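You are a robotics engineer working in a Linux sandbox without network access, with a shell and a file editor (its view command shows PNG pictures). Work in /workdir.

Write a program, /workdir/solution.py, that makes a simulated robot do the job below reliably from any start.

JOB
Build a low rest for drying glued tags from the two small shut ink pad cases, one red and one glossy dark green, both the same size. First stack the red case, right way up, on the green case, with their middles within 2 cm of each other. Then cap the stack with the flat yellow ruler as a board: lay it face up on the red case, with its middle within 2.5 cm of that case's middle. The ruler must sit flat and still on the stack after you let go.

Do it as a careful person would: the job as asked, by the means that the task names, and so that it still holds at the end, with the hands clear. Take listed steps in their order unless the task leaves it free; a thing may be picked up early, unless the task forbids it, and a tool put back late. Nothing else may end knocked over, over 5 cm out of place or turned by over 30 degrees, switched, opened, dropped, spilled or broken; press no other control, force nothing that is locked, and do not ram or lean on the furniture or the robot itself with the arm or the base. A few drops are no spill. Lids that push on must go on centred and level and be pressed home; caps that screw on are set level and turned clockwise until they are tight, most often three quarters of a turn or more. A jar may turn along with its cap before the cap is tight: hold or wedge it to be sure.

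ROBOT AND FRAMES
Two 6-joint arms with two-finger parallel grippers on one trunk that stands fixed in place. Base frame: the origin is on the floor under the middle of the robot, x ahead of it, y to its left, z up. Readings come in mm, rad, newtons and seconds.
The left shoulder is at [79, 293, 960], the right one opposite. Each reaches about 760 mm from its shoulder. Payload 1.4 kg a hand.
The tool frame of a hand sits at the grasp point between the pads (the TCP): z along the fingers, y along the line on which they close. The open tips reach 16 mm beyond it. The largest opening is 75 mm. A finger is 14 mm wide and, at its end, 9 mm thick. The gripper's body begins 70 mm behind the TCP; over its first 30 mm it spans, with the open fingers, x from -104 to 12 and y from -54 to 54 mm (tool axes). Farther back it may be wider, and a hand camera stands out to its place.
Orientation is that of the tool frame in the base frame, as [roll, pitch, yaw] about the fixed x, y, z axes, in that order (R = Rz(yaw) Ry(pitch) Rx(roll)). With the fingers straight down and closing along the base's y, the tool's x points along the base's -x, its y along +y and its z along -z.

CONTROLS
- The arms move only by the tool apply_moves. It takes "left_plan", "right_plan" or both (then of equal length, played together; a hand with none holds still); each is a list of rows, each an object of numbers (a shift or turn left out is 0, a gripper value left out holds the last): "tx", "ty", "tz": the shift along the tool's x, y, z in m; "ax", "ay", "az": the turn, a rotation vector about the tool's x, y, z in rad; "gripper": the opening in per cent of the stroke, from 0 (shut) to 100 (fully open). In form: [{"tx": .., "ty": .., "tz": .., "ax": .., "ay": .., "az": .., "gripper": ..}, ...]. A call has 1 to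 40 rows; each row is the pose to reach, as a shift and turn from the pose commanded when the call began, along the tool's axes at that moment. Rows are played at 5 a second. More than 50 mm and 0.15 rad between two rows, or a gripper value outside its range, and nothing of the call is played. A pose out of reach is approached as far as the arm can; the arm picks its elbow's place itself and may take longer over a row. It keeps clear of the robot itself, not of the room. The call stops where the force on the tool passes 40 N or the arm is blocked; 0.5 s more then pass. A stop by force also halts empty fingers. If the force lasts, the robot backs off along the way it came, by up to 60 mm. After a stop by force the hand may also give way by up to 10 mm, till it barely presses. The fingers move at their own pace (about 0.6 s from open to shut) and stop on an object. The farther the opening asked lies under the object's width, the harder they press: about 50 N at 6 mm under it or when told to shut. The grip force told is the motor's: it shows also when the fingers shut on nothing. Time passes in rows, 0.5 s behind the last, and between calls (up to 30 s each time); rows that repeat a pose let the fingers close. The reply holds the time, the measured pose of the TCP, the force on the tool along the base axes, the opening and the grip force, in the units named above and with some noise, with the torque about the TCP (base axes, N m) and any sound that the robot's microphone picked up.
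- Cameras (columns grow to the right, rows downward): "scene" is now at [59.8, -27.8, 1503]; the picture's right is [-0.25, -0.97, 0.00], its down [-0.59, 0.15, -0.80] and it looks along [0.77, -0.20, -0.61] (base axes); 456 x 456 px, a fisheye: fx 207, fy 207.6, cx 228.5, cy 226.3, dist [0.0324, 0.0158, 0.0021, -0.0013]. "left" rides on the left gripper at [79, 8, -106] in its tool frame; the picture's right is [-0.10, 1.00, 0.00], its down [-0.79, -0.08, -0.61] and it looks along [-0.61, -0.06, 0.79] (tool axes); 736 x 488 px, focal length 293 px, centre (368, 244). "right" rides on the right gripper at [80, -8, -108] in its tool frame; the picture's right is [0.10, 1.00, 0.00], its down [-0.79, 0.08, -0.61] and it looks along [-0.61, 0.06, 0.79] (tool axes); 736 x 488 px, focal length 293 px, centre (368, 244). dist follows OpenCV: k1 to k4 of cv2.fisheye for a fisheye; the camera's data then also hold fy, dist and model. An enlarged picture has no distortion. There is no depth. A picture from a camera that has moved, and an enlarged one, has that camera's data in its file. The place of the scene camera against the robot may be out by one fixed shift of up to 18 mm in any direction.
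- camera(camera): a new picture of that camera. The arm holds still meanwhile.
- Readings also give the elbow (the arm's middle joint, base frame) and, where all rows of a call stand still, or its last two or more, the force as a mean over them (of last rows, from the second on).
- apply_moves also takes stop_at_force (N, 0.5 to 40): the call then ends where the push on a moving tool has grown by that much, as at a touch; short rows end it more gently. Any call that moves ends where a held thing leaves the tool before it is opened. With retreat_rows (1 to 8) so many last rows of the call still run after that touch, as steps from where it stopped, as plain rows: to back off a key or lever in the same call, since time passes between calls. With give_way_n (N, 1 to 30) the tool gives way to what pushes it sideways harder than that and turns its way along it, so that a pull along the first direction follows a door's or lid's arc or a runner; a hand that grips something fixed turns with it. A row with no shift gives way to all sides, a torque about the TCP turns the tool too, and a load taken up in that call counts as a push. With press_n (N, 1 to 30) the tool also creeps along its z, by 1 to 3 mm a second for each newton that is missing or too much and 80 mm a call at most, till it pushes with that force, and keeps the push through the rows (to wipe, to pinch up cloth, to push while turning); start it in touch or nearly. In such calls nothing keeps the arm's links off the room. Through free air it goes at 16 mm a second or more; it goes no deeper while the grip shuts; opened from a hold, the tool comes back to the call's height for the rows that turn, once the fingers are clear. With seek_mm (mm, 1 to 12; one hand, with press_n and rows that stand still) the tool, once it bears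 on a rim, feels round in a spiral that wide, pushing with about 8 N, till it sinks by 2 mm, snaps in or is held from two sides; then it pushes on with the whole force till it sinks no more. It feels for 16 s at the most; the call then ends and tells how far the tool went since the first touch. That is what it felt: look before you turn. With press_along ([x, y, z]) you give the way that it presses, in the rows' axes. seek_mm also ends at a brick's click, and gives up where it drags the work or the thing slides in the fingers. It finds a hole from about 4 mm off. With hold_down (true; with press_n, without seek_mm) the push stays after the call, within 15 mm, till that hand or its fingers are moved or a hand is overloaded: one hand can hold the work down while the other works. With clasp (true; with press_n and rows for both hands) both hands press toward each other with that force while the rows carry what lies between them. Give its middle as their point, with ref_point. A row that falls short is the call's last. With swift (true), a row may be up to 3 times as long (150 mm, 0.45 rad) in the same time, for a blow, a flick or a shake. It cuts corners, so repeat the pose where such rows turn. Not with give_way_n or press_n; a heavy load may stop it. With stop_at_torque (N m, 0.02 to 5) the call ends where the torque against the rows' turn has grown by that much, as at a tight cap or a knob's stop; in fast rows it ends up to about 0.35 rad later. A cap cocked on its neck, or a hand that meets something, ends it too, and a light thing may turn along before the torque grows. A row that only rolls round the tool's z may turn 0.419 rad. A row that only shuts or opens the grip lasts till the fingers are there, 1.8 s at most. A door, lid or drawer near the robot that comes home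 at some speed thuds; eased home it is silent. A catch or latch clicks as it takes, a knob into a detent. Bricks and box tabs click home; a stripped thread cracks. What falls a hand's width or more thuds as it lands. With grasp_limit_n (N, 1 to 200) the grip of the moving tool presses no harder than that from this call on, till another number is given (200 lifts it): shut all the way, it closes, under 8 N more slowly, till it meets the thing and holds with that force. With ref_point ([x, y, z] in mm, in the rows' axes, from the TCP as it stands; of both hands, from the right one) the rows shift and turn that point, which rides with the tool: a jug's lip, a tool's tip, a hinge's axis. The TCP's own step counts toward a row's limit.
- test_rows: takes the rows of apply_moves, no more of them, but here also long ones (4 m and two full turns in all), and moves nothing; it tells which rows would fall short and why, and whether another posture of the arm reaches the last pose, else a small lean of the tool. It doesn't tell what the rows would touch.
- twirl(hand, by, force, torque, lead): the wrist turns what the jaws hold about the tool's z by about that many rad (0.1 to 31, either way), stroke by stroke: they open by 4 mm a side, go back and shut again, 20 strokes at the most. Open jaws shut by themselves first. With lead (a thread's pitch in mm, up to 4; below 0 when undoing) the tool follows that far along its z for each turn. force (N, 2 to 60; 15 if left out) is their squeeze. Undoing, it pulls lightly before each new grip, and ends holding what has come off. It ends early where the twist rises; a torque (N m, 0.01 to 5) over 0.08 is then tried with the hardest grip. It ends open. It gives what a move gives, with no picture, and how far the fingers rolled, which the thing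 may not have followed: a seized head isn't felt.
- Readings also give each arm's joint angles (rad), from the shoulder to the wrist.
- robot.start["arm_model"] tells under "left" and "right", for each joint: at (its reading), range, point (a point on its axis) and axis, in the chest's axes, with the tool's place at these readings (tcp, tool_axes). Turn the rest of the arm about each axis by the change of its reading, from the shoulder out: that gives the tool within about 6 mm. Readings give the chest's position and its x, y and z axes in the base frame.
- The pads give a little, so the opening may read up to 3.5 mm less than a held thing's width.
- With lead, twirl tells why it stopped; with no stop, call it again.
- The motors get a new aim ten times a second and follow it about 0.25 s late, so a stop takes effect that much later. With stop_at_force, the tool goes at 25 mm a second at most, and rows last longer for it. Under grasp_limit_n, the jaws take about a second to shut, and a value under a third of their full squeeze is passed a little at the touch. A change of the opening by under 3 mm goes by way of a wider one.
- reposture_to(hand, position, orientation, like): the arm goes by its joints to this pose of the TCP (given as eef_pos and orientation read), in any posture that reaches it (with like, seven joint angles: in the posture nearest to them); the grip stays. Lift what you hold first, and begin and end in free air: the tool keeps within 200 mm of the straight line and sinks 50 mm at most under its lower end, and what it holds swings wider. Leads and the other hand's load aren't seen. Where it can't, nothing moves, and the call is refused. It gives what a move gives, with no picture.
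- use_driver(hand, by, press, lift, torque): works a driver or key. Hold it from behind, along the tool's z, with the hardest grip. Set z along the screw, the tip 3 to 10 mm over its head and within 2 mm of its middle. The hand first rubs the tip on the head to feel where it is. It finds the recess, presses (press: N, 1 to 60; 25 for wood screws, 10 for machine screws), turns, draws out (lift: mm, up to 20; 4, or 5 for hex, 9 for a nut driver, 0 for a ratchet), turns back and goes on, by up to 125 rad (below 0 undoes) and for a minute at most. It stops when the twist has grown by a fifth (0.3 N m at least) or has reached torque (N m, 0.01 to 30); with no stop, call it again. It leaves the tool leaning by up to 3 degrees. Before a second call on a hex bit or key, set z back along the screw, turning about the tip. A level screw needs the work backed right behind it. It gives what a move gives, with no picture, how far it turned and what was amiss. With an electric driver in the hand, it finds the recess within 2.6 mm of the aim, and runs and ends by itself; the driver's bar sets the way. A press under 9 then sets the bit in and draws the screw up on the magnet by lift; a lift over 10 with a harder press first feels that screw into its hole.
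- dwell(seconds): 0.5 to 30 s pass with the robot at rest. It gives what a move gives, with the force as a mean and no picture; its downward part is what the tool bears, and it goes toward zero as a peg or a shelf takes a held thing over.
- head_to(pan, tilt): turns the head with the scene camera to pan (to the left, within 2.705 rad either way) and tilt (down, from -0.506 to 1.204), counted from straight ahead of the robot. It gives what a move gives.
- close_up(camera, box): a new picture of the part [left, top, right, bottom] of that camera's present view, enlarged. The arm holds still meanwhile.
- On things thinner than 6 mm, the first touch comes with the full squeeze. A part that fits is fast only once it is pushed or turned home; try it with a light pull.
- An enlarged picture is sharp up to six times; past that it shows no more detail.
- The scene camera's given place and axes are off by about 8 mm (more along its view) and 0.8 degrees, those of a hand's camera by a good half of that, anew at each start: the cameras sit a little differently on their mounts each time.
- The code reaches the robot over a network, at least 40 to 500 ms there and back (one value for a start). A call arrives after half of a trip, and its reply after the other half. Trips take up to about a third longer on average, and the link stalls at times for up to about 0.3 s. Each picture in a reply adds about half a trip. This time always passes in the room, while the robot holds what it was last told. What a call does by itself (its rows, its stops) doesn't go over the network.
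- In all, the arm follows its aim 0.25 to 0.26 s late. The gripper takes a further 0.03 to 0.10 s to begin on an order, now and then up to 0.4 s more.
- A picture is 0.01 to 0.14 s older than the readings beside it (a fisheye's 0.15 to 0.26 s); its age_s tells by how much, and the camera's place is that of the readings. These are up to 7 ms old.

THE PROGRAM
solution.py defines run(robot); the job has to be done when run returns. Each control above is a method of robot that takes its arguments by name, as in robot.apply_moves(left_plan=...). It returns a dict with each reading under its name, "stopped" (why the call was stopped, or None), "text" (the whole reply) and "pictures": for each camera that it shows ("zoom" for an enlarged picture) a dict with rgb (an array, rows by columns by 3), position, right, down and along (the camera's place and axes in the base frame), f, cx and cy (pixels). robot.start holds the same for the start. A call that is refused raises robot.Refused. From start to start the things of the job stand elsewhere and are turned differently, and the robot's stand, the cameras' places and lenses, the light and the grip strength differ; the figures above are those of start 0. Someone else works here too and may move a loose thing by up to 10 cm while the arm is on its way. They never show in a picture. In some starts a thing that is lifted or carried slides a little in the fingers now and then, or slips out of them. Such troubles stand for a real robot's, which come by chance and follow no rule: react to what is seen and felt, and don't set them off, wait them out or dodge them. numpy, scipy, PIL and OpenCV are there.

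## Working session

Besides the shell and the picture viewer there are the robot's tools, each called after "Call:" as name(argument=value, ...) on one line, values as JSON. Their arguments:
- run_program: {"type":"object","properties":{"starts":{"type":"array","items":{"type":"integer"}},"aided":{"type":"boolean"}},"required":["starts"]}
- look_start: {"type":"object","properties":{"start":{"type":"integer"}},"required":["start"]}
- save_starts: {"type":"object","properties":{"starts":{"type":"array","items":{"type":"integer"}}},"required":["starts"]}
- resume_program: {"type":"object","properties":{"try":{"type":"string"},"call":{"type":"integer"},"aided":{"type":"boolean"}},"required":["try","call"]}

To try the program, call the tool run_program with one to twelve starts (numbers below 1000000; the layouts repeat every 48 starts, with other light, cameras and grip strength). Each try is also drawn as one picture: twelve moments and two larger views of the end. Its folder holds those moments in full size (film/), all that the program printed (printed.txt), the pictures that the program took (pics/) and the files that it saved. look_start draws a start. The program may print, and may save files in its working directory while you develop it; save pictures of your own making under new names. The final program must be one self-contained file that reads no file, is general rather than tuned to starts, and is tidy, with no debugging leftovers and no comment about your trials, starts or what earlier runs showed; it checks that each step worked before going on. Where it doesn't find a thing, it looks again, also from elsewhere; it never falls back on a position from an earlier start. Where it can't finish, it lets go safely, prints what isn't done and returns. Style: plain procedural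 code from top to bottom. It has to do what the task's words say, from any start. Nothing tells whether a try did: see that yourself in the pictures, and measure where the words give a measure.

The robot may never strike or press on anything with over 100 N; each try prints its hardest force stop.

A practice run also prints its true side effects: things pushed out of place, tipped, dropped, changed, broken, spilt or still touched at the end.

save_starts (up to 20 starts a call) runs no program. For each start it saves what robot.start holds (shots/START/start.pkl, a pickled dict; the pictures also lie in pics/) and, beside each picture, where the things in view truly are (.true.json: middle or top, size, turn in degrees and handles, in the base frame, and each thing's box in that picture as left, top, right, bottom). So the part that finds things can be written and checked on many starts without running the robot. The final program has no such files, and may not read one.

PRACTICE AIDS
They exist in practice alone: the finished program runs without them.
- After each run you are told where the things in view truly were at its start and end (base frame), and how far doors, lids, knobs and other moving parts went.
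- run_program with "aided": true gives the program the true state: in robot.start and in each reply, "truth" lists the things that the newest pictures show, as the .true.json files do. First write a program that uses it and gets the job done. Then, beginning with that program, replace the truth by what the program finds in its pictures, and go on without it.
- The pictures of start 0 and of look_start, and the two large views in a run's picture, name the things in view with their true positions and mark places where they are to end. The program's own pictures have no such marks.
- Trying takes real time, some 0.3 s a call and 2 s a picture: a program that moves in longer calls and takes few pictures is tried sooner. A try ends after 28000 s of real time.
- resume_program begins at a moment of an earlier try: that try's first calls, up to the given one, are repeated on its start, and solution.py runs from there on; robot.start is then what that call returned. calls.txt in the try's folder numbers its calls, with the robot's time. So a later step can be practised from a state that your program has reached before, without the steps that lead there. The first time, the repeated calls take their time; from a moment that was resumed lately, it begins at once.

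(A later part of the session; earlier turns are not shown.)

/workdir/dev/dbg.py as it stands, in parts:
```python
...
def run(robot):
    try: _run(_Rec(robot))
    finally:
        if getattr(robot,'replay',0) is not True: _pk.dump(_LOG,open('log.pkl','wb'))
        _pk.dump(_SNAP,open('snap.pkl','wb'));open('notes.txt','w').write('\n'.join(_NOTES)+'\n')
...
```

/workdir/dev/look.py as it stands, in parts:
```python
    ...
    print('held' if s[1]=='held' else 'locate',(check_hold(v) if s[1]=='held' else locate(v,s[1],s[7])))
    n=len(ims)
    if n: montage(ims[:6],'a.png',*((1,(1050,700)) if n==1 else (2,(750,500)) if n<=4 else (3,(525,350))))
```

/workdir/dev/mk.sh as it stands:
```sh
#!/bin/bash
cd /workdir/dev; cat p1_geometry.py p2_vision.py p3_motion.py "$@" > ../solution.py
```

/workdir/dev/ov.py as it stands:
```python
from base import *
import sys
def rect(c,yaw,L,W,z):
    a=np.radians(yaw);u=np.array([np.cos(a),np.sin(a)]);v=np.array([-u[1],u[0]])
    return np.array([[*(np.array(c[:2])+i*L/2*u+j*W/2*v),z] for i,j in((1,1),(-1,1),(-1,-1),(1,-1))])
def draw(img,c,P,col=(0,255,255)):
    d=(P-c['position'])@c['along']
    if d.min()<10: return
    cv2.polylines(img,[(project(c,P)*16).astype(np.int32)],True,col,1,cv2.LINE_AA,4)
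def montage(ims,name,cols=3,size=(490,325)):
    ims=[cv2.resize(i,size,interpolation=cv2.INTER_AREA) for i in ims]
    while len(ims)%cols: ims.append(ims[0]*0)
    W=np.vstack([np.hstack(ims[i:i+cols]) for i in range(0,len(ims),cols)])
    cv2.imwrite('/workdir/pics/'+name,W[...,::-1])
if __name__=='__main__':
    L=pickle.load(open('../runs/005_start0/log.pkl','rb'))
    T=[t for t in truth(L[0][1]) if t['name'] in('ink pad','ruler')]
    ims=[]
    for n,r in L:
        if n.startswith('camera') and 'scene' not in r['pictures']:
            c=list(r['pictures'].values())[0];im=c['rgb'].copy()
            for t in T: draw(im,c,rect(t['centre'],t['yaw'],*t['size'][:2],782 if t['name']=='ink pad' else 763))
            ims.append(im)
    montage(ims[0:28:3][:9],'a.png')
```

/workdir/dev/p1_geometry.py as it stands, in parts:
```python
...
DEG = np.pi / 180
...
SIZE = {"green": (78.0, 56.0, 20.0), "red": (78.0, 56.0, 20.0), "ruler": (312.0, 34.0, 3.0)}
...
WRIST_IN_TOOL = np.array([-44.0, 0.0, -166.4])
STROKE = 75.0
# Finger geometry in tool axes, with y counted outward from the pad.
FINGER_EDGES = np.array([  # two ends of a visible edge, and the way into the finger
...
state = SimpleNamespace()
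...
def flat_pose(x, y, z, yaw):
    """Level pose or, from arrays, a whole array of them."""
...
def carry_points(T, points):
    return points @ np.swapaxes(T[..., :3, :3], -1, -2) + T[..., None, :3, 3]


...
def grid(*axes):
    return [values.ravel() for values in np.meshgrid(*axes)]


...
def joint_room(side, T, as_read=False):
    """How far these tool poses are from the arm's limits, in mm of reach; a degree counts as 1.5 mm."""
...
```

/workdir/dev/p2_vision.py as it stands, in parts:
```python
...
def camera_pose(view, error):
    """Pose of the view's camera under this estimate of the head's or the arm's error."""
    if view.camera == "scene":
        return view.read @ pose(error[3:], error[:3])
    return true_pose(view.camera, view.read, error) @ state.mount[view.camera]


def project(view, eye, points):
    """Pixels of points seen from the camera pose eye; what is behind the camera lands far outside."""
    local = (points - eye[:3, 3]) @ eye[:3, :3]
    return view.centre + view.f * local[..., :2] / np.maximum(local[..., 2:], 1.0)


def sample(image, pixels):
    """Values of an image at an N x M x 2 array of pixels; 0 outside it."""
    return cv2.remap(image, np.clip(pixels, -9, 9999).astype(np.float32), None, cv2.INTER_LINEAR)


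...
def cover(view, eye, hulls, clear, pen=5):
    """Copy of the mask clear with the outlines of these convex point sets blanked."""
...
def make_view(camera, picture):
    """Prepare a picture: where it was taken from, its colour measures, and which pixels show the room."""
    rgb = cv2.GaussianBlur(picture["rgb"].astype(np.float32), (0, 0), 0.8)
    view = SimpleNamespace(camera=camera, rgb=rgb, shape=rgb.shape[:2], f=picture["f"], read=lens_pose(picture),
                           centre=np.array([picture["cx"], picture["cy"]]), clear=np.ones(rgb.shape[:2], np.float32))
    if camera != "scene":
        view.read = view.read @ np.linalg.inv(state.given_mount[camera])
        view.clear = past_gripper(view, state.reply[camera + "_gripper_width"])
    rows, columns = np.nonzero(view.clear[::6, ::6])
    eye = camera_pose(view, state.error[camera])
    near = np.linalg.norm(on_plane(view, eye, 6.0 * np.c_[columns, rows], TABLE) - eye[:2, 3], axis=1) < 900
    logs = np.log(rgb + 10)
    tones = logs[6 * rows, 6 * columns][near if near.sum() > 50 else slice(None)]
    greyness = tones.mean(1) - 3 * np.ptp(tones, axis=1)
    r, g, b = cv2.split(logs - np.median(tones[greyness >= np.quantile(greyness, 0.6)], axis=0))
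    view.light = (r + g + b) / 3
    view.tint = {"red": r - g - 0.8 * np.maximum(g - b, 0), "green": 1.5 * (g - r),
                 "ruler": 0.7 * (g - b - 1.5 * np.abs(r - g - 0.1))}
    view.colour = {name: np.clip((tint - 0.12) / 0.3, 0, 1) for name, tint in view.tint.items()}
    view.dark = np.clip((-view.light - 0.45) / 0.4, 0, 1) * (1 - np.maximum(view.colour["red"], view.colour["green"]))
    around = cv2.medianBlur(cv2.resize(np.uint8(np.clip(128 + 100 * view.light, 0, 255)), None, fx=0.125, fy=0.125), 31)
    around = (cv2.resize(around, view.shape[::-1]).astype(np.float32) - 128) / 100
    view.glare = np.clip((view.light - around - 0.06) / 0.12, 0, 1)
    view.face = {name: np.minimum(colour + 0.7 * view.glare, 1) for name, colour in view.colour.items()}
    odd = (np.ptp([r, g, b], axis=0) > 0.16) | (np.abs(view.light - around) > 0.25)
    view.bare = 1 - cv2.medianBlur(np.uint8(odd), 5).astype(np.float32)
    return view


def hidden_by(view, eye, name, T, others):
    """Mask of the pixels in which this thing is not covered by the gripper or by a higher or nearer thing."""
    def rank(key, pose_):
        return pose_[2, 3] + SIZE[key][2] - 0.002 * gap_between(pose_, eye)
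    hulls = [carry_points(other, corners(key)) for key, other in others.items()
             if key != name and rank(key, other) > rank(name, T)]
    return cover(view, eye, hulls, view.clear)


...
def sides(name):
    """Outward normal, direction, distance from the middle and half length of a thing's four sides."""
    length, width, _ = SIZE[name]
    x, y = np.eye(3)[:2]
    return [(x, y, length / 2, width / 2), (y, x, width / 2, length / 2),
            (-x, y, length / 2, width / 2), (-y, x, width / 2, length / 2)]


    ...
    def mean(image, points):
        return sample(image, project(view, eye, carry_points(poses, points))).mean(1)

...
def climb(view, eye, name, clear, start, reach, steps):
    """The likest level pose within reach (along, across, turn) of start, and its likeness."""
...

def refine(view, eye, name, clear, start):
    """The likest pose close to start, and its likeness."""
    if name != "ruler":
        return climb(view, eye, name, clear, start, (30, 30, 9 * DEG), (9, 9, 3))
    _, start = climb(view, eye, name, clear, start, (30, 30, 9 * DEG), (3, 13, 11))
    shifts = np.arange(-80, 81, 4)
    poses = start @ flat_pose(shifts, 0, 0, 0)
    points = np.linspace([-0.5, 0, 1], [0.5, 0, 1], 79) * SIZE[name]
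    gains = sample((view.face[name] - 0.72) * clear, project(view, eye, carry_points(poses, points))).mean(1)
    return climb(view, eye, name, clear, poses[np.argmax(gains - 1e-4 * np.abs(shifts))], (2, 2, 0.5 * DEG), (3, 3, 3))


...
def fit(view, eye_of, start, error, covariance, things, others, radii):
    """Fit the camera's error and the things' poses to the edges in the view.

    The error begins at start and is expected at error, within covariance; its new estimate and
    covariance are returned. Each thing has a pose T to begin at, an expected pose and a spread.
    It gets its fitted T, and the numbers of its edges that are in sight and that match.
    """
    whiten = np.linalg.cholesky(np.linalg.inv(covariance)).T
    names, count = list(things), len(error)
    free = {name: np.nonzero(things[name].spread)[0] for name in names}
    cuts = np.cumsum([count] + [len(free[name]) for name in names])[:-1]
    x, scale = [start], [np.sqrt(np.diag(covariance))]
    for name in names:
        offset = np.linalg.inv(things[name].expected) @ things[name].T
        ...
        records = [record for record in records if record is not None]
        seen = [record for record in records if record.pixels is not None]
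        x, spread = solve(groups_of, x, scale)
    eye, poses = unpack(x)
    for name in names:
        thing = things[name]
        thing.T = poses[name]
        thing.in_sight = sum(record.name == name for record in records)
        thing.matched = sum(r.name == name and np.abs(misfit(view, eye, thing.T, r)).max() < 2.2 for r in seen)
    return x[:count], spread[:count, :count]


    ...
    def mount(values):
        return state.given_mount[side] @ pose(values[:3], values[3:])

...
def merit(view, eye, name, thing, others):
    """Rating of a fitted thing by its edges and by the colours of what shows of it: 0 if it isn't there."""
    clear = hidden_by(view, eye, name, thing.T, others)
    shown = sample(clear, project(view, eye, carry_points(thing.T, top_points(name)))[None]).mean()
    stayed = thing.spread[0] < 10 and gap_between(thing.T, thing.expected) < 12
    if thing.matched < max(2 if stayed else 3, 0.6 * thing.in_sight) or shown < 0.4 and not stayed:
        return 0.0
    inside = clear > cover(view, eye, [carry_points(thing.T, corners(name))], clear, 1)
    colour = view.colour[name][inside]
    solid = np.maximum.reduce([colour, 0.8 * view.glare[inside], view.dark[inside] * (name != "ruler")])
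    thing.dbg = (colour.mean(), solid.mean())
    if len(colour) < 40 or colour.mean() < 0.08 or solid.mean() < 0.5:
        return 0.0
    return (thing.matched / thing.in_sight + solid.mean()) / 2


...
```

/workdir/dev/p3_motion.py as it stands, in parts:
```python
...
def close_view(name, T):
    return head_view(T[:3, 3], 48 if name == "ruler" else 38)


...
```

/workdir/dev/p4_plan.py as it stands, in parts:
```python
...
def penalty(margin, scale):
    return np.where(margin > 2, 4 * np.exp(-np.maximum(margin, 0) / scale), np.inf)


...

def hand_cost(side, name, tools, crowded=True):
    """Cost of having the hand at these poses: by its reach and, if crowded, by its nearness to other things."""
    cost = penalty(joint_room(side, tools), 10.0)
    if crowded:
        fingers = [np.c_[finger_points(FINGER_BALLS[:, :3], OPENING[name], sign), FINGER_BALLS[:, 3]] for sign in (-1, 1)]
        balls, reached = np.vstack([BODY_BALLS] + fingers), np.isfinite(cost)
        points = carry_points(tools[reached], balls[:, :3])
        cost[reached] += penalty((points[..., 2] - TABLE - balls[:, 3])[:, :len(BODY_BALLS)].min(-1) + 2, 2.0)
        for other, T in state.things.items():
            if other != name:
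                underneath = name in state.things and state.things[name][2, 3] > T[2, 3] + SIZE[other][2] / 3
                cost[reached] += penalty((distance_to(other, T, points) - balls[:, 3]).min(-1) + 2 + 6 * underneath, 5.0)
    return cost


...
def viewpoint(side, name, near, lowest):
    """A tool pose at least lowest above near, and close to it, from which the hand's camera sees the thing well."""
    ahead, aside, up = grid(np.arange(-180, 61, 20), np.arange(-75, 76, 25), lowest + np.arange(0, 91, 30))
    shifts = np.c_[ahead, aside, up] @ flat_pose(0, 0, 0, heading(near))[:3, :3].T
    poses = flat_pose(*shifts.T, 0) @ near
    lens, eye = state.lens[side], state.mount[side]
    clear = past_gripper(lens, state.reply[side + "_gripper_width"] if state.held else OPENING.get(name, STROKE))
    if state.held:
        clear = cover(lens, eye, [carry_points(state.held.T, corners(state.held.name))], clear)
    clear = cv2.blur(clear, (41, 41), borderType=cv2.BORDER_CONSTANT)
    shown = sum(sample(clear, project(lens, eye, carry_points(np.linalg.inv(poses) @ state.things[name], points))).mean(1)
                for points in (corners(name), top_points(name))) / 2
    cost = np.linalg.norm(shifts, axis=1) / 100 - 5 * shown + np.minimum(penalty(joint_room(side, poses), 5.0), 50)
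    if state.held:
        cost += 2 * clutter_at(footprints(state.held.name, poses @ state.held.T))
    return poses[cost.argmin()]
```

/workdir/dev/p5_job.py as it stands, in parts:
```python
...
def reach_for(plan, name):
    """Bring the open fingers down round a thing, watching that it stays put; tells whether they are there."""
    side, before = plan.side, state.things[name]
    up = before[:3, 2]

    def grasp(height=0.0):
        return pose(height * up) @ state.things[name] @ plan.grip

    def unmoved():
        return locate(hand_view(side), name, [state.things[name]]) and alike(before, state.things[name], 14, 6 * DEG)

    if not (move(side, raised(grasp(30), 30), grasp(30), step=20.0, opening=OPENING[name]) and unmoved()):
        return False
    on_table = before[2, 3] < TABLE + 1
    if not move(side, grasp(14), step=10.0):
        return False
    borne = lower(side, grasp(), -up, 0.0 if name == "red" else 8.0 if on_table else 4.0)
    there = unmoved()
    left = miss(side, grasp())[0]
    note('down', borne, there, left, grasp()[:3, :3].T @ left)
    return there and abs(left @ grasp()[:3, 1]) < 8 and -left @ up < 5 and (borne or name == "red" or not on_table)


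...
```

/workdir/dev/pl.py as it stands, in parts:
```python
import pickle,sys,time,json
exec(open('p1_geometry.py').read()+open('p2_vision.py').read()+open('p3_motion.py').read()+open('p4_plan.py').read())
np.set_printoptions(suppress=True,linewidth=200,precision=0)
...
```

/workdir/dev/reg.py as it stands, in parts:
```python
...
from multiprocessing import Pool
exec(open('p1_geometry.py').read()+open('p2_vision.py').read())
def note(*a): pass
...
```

View /workdir/pics/a.png

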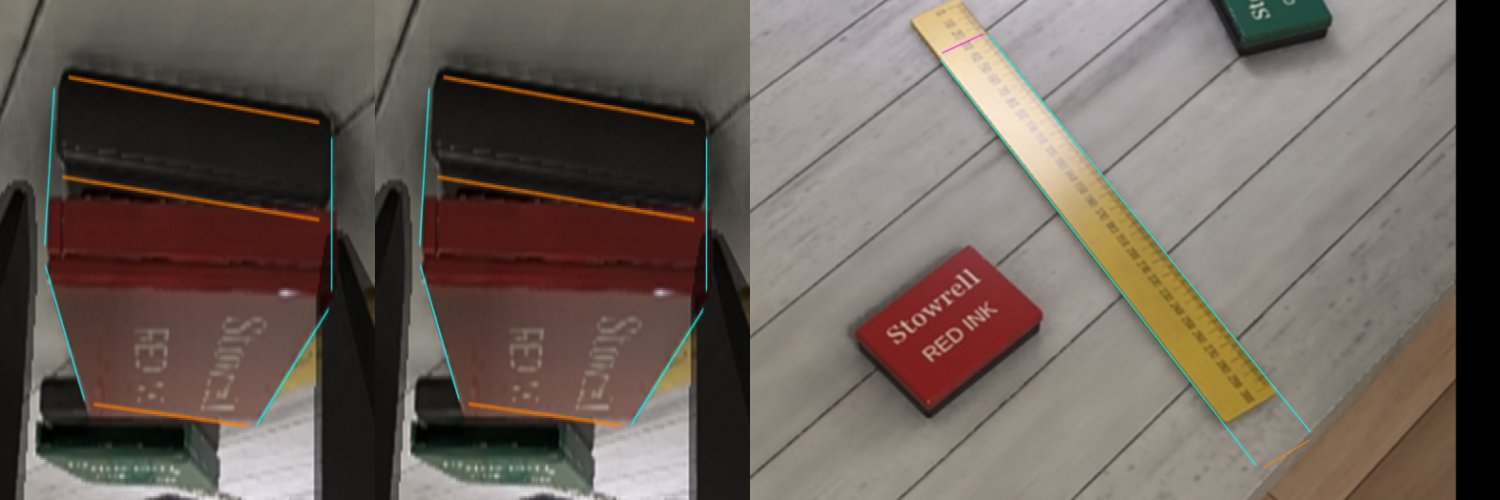

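```bash
cd /workdir/dev; cat > sub.py <<'P'
def sub(f,a,b):
    s=open(f).read();assert s.count(a)==1,(f,a,s.count(a));open(f,'w').write(s.replace(a,b))
P
python - <<'P'
from sub import sub
sub('p1_geometry.py','''STROKE = 75.0
''','''PLATE = np.array([[x, y, 855] for x in (-150, 172) for y in (-400, 400)], float)  # what the arms stand on
STROKE = 75.0
''')
sub('p2_vision.py','''    rows, columns = np.nonzero(view.clear[::6, ::6])
    eye = camera_pose(view, state.error[camera])
''','''    eye = camera_pose(view, state.error[camera])
    rows, columns = np.nonzero(view.clear[::6, ::6])
''')
sub('p2_vision.py','''    """Mask of the pixels in which this thing is not covered by the gripper or by a higher or nearer thing."""''',
'''    """Mask of the pixels in which this thing is not covered by the robot or by a higher or nearer thing."""''')
sub('p2_vision.py','''    return cover(view, eye, hulls, view.clear)
''','''    return cover(view, eye, hulls + [PLATE], view.clear)
''')
sub('p2_vision.py','''    shifts = np.arange(-80, 81, 4)
    poses = start @ flat_pose(shifts, 0, 0, 0)
    points = np.linspace([-0.5, 0, 1], [0.5, 0, 1], 79) * SIZE[name]
    gains = sample((view.face[name] - 0.72) * clear, project(view, eye, carry_points(poses, points))).mean(1)
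    return climb(view, eye, name, clear, poses[np.argmax(gains - 1e-4 * np.abs(shifts))], (2, 2, 0.5 * DEG), (3, 3, 3))
''','''    shifts, half = np.arange(-100, 101, 4), SIZE[name][0] / 2
    likely, shown = along_ruler(view, eye, start, clear, np.arange(-100 - half, 101 + half, 4))
    gains = np.convolve((likely - 0.5) * shown, np.ones(len(likely) - len(shifts) + 1), "valid")
    start = start @ flat_pose(shifts[np.argmax(gains - 0.01 * np.abs(shifts))], 0, 0, 0)
    return climb(view, eye, name, clear, start, (2, 2, 0.5 * DEG), (3, 3, 3))
''')
sub('p2_vision.py','''def refine(view, eye, name, clear, start):''','''def along_ruler(view, eye, T, clear, places):
    """For these places on the ruler's line: how much it looks like a ruler there, and whether they show.

    Where glare takes its colour, the ruler is still yellower or brighter than what lies to both sides.
    """
    x, y = np.meshgrid(places, [-9.0, 9.0, -25.0, 25.0])
    pixels = project(view, eye, carry_points(T, np.stack([x, y, 0 * x + SIZE["ruler"][2]], -1)))
    colour, tint, light, shown = (sample(image, pixels) for image in (view.colour["ruler"], view.tint["ruler"], view.light, clear))
    stands_out = (tint[:2].mean(0) - tint[2:]) / 0.15 + np.maximum(light[:2].mean(0) - light[2:], 0) / 0.25
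    return np.maximum(colour[:2].mean(0), np.clip(stands_out * shown[2:], 0, 1).min(0)), shown[:2].min(0)


def runs_on(view, eye, T, clear, slack):
    """Tells whether the ruler's yellow goes on for more than slack past an end of the pose T."""
    x, y = grid(SIZE["ruler"][0] / 2 + np.r_[0, slack:slack + 16:3], [-6.0, 6.0])
    for sign in (-1, 1):
        pixels = project(view, eye, carry_points(T, np.c_[sign * x, y, 0 * x + SIZE["ruler"][2]])).reshape(2, -1, 2)
        shown = (sample(clear, pixels) > 0.99) & (np.linalg.norm(pixels - pixels[:, :1], axis=-1) > 5)
        if shown.sum() > 3 and sample(view.colour["ruler"], pixels)[shown].mean() > 0.5:
            return True
    return False


def refine(view, eye, name, clear, start):''')
sub('p2_vision.py','''    if thing.matched < max(2 if stayed else 3, 0.6 * thing.in_sight) or shown < 0.4 and not stayed:
        return 0.0
''','''    if stayed:
        fits = thing.matched >= 2 and thing.found >= 0.6 * thing.in_sight
    else:
        fits = thing.matched >= max(3, 0.6 * thing.in_sight) and shown >= 0.4
    if not fits or name == "ruler" and runs_on(view, eye, thing.T, clear, 9):
        return 0.0
''')
sub('p2_vision.py','''        thing.matched = sum(''','''        thing.found = sum(record.name == name for record in seen)
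        thing.matched = sum(''')
sub('p2_vision.py','''the numbers of its edges that are in sight and that match.''','''the numbers of its edges that are in sight, that are found and that match.''')
sub('p4_plan.py','''def hand_cost(side, name, tools, crowded=True):
    """Cost of having the hand at these poses: by its reach and, if crowded, by its nearness to other things."""
    cost = penalty(joint_room(side, tools), 10.0)
''','''def room(side, tools):
    """How far these tool poses are from the arm's limits, and the camera behind the hand from the robot's plate."""
    return np.minimum(joint_room(side, tools), tools[..., 0, :] @ state.mount[side][:, 3] - PLATE[:, 0].max() - 16)


def hand_cost(side, name, tools, crowded=True):
    """Cost of having the hand at these poses: by its reach and, if crowded, by its nearness to other things."""
    cost = penalty(room(side, tools), 10.0)
''')
sub('p4_plan.py','np.minimum(penalty(joint_room(side, poses), 5.0), 50)','np.minimum(penalty(room(side, poses), 5.0), 50)')
sub('p5_job.py','''    there = unmoved()
''','''    there = unmoved()
    if there and name == "ruler":  # its ends are out of the hand's sight
        view = close_view(name, state.things[name])
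        there = not runs_on(view, camera_pose(view, state.error["scene"]), state.things[name], view.clear, 14)
''')
P
OMP_NUM_THREADS=1 python reg.py 011 015 016 017 018 2>&1 | grep -v "was False now False" | cut -c1-150
```

```text
011_start1: 29 looks, 0 failed
  84 left held was True now True inhand [50.1  0.1 15.4] pitch -45.0 yaw -0.2 roll 0.3 diff [ 7.4 -0.  -0.3] [ 0.3 -0.1  0. ]
  89 left held was True now True inhand [57.8 -0.1 14.8] pitch -44.1 yaw -0.1 roll 0.0 diff [-7.   0.1  0.9] [-0.2  0.4  0. ]
015_start2: 29 looks, 0 failed
015_start3: 56 looks, 1 failed
  25 right red was False now True 
  43 right red was True now True  diff [-0.2 -1.7  3.1] [ 0.3 -0.2 91.8]
  64 right red was True now True  diff [-15.5  -2.7   2.8] [-0.2  0.3 71.7]
  89 right red was True now True  diff [-8.4  2.8  3.6] [-0.3  0.3 88. ]
  108 right red was True now True  diff [8.3 2.  3.3] [ -0.3  -0.2 -88.4]
  141 right red was False now True
015_start5: 54 looks, 5 failed
  102 scene red was False now True 
  103 scene red was False now True 
  106 scene red was False now True 
  107 scene red was False now True 
  135 right red was True now True  diff [ 4.4  2.7 -2.6] [-0.3  0.7 -0.2]
  153 right ruler was True now True  diff [-72.3   0.4  -0. ] [-2.2 -0.9 -0.4]
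  163 right ruler was True now False
016_start6: 49 looks, 0 failed
017_start0: 38 looks, 2 failed
017_start15: 38 looks, 0 failed
  99 left ruler was True now True  diff [-6.3 -0.3 -0.2] [ 0.2 -0.1  0.2]
017_start21: 59 looks, 4 failed
017_start30: 40 looks, 1 failed
  83 left held was True now True inhand [ 3.7 -0.4 13.7] pitch -17.3 yaw -0.1 roll -2.2 diff [0.1 0.  1.4] [-1.7  3.1  0. ]
017_start4: 42 looks, 4 failed
  32 right held was True now True inhand [-18.    1.5  20.3] pitch 109.5 yaw 0.6 roll -0.2 diff [-41.5  -2.1  29.4] [  3.  128.4   4.3]
  34 right held was True now False inhand [-14.4  -1.   31. ] pitch -122.1 yaw 0.1 roll 3.8
  44 right held was True now False inhand [-13.4  -1.3  31.5] pitch -121.1 yaw -0.3 roll 4.1
017_start8: 40 looks, 1 failed
018_start10: 45 looks, 17 failed
  6 scene ruler was True now True  diff [-12.4  -1.  -17. ] [-0.  -0.6  0. ]
  59 scene ruler was True now True  diff [4.8 0.3 5.9] [-0.3  0.2 -0. ]
  64 right ruler was True now True  diff [136.9   0.1   0.5] [-0.1  0.1  0. ]
  66 right ruler was True now True  diff [140.7   0.   -0. ] [ 0. -0. -0.]
018_start11: 32 looks, 1 failed
018_start12: 33 looks, 1 failed
018_start13: 34 looks, 1 failed
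  6 scene ruler was False now True 
  9 scene ruler was False now True 
  13 scene ruler was False now True 
  14 scene ruler was False now True 
  18 scene ruler was False now True 
  19 scene ruler was False now True 
  21 right ruler was True now True  diff [-4.7 -0.7 -4.3] [ 0.8  0.3 -0. ]
018_start14: 31 looks, 0 failed
018_start4: 37 looks, 0 failed
018_start7: 46 looks, 0 failed
  54 right red was False now True 
  71 right red was False now True 
  88 right red was False now True
018_start9: 33 looks, 1 failed
```

```bash
cd /workdir/dev; cat > last.py <<'P'
# last fit of several looks side by side: python last.py "RUN CALL name" ...
import sys,subprocess,cv2,numpy as np
I=[]
for a in sys.argv[1:]:
    o=subprocess.run('LAST=1 python look.py '+a,shell=True,capture_output=True,text=True);L=(o.stdout+o.stderr).strip().split('\n')
    k=max([i for i,l in enumerate(L) if l.startswith('fit')] or [0]);print('==',a);print('\n'.join(l[:170] for l in L[k:]))
    I.append(cv2.resize(cv2.imread('../pics/a.png'),(525,350),interpolation=cv2.INTER_AREA))
while len(I)%3: I.append(I[0]*0)
cv2.imwrite('../pics/a.png',np.vstack([np.hstack(I[i:i+3]) for i in range(0,len(I),3)]))
P
sed -i 's/^    n=len(ims)$/    import os\n    if os.environ.get("LAST"): ims=ims[-1:]\n    n=len(ims)/' look.py
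python last.py "015_start3 25 red" "015_start3 43 red" "015_start5 102 red" "015_start5 153 ruler" "015_start5 163 ruler" "018_start10 6 ruler"
```

```text
== 015_start3 25 red
fit [-0.1 -1.6 -0.1  1.9] [11.   6.   0.4]
   red [551.8  47.9 760. ] 79.3 4 4 like 0.48 merit 0.94 [0.41999998688697815, 0.8799999952316284] col[0.5 0.4] dar[-0.4 -0.3] dar[ 0.6 -0.5] dar[-0.   0.1]
   green [697.4 -47.8 760. ] 75.3 2 2 like 0.05 merit 0.91 [0.27000001072883606, 0.8199999928474426] dar[0.4 0.1] col:- dar:- dar[ 1.3 -1.4] dar:-
locate True
== 015_start3 43 red
fit [-0.2 -1.6 -0.1  1.9] [10.9  6.   0.4]
   red [550.5  49.3 760. ] 79.4 4 4 like 0.49 merit 0.94 [0.41999998688697815, 0.8799999952316284] col[0.5 0.4] dar[-0.4 -0.4] dar[ 0.6 -0.5] dar[ 0.1 -0. ]
   green [696.8 -45.4 760. ] 75.3 2 2 like 0.04 merit 0.90 [0.25, 0.8100000023841858] dar[-0.2 -0.3] col:- dar:- dar[ 1.6 -1.4] dar:-
locate True
== 015_start5 102 red
fit [0.3 0.3 0.1] [-2.5  6.1  7. ]
   red [ 564.6 -147.1  780. ] 19.0 5 6 like 0.84 merit 0.88 [0.8100000023841858, 0.9300000071525574] top[ 0.2 -0.3] col[-0.3 -0.2] dar[-5.  -0.4] col[0.  0.5] dar[-4.8 -4
locate True
== 015_start5 153 ruler
fit [ 0.1 -1.5  0.6 -3.5] [  3.9 -17.9  -1.7]
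   ruler [ 561.4 -149.3  800. ] 18.6 3 3 like 0.22 merit 0.84 [0.550000011920929, 0.6800000071525574] rim[0.  0.1] rim[-0.1  0.4] rim:- rim[-0.2  0.5]
   green [ 568.5 -147.4  760. ] 108.7 2 2 like 0.04 merit 0.88 [0.6800000071525574, 0.7599999904632568] top[0.1 0.8] col:- dar:- top[-0.2  1.2] top:- dar:- dar:-
   red [ 567.6 -146.8  780. ] 18.4 3 3 like 0.22 merit 0.96 [0.8899999856948853, 0.9200000166893005] top[-0.2  0.1] top[-1.1 -0.5] col:- dar:- top[-0.9 -0.5] dar:- dar:-
locate True
== 015_start5 163 ruler
fit [ 0.2 -0.8  0.6 -3.5] [  5.7 -17.6  -1.2]
   ruler [714.9 -97.1 786.7] 18.9 2 2 like 0.28 merit 0.00 0 rim[ 0.3 -1.2] rim:- rim[ 0.1 -0.9]
locate False
== 018_start10 6 ruler
fit [ 0.2  0.  -0. ] [ 0.3 -0.8 -5. ]
   ruler [352.5 105.2 760. ] -168.7 4 4 like 0.91 merit 0.96 [0.9200000166893005, 0.9200000166893005] rim[ 0.2 -0.1] rim[-0.2 -0.3] rim[-0.1  0.2] rim[-0.3 -0.2]
locate True
```

View /workdir/pics/a.png

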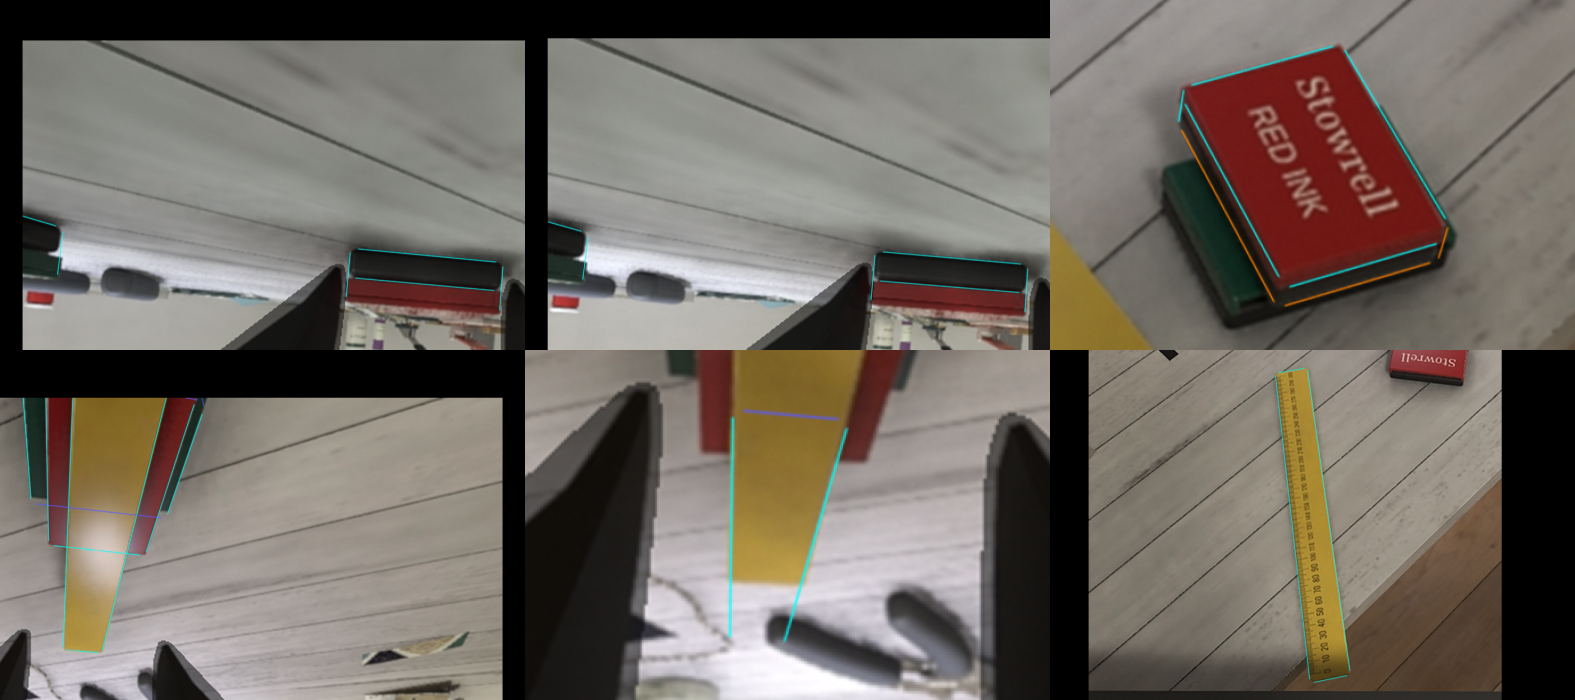

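```bash
cd /workdir/dev; ./mk.sh p4_plan.py p5_job.py dbg.py
```

```text
(no output)
```

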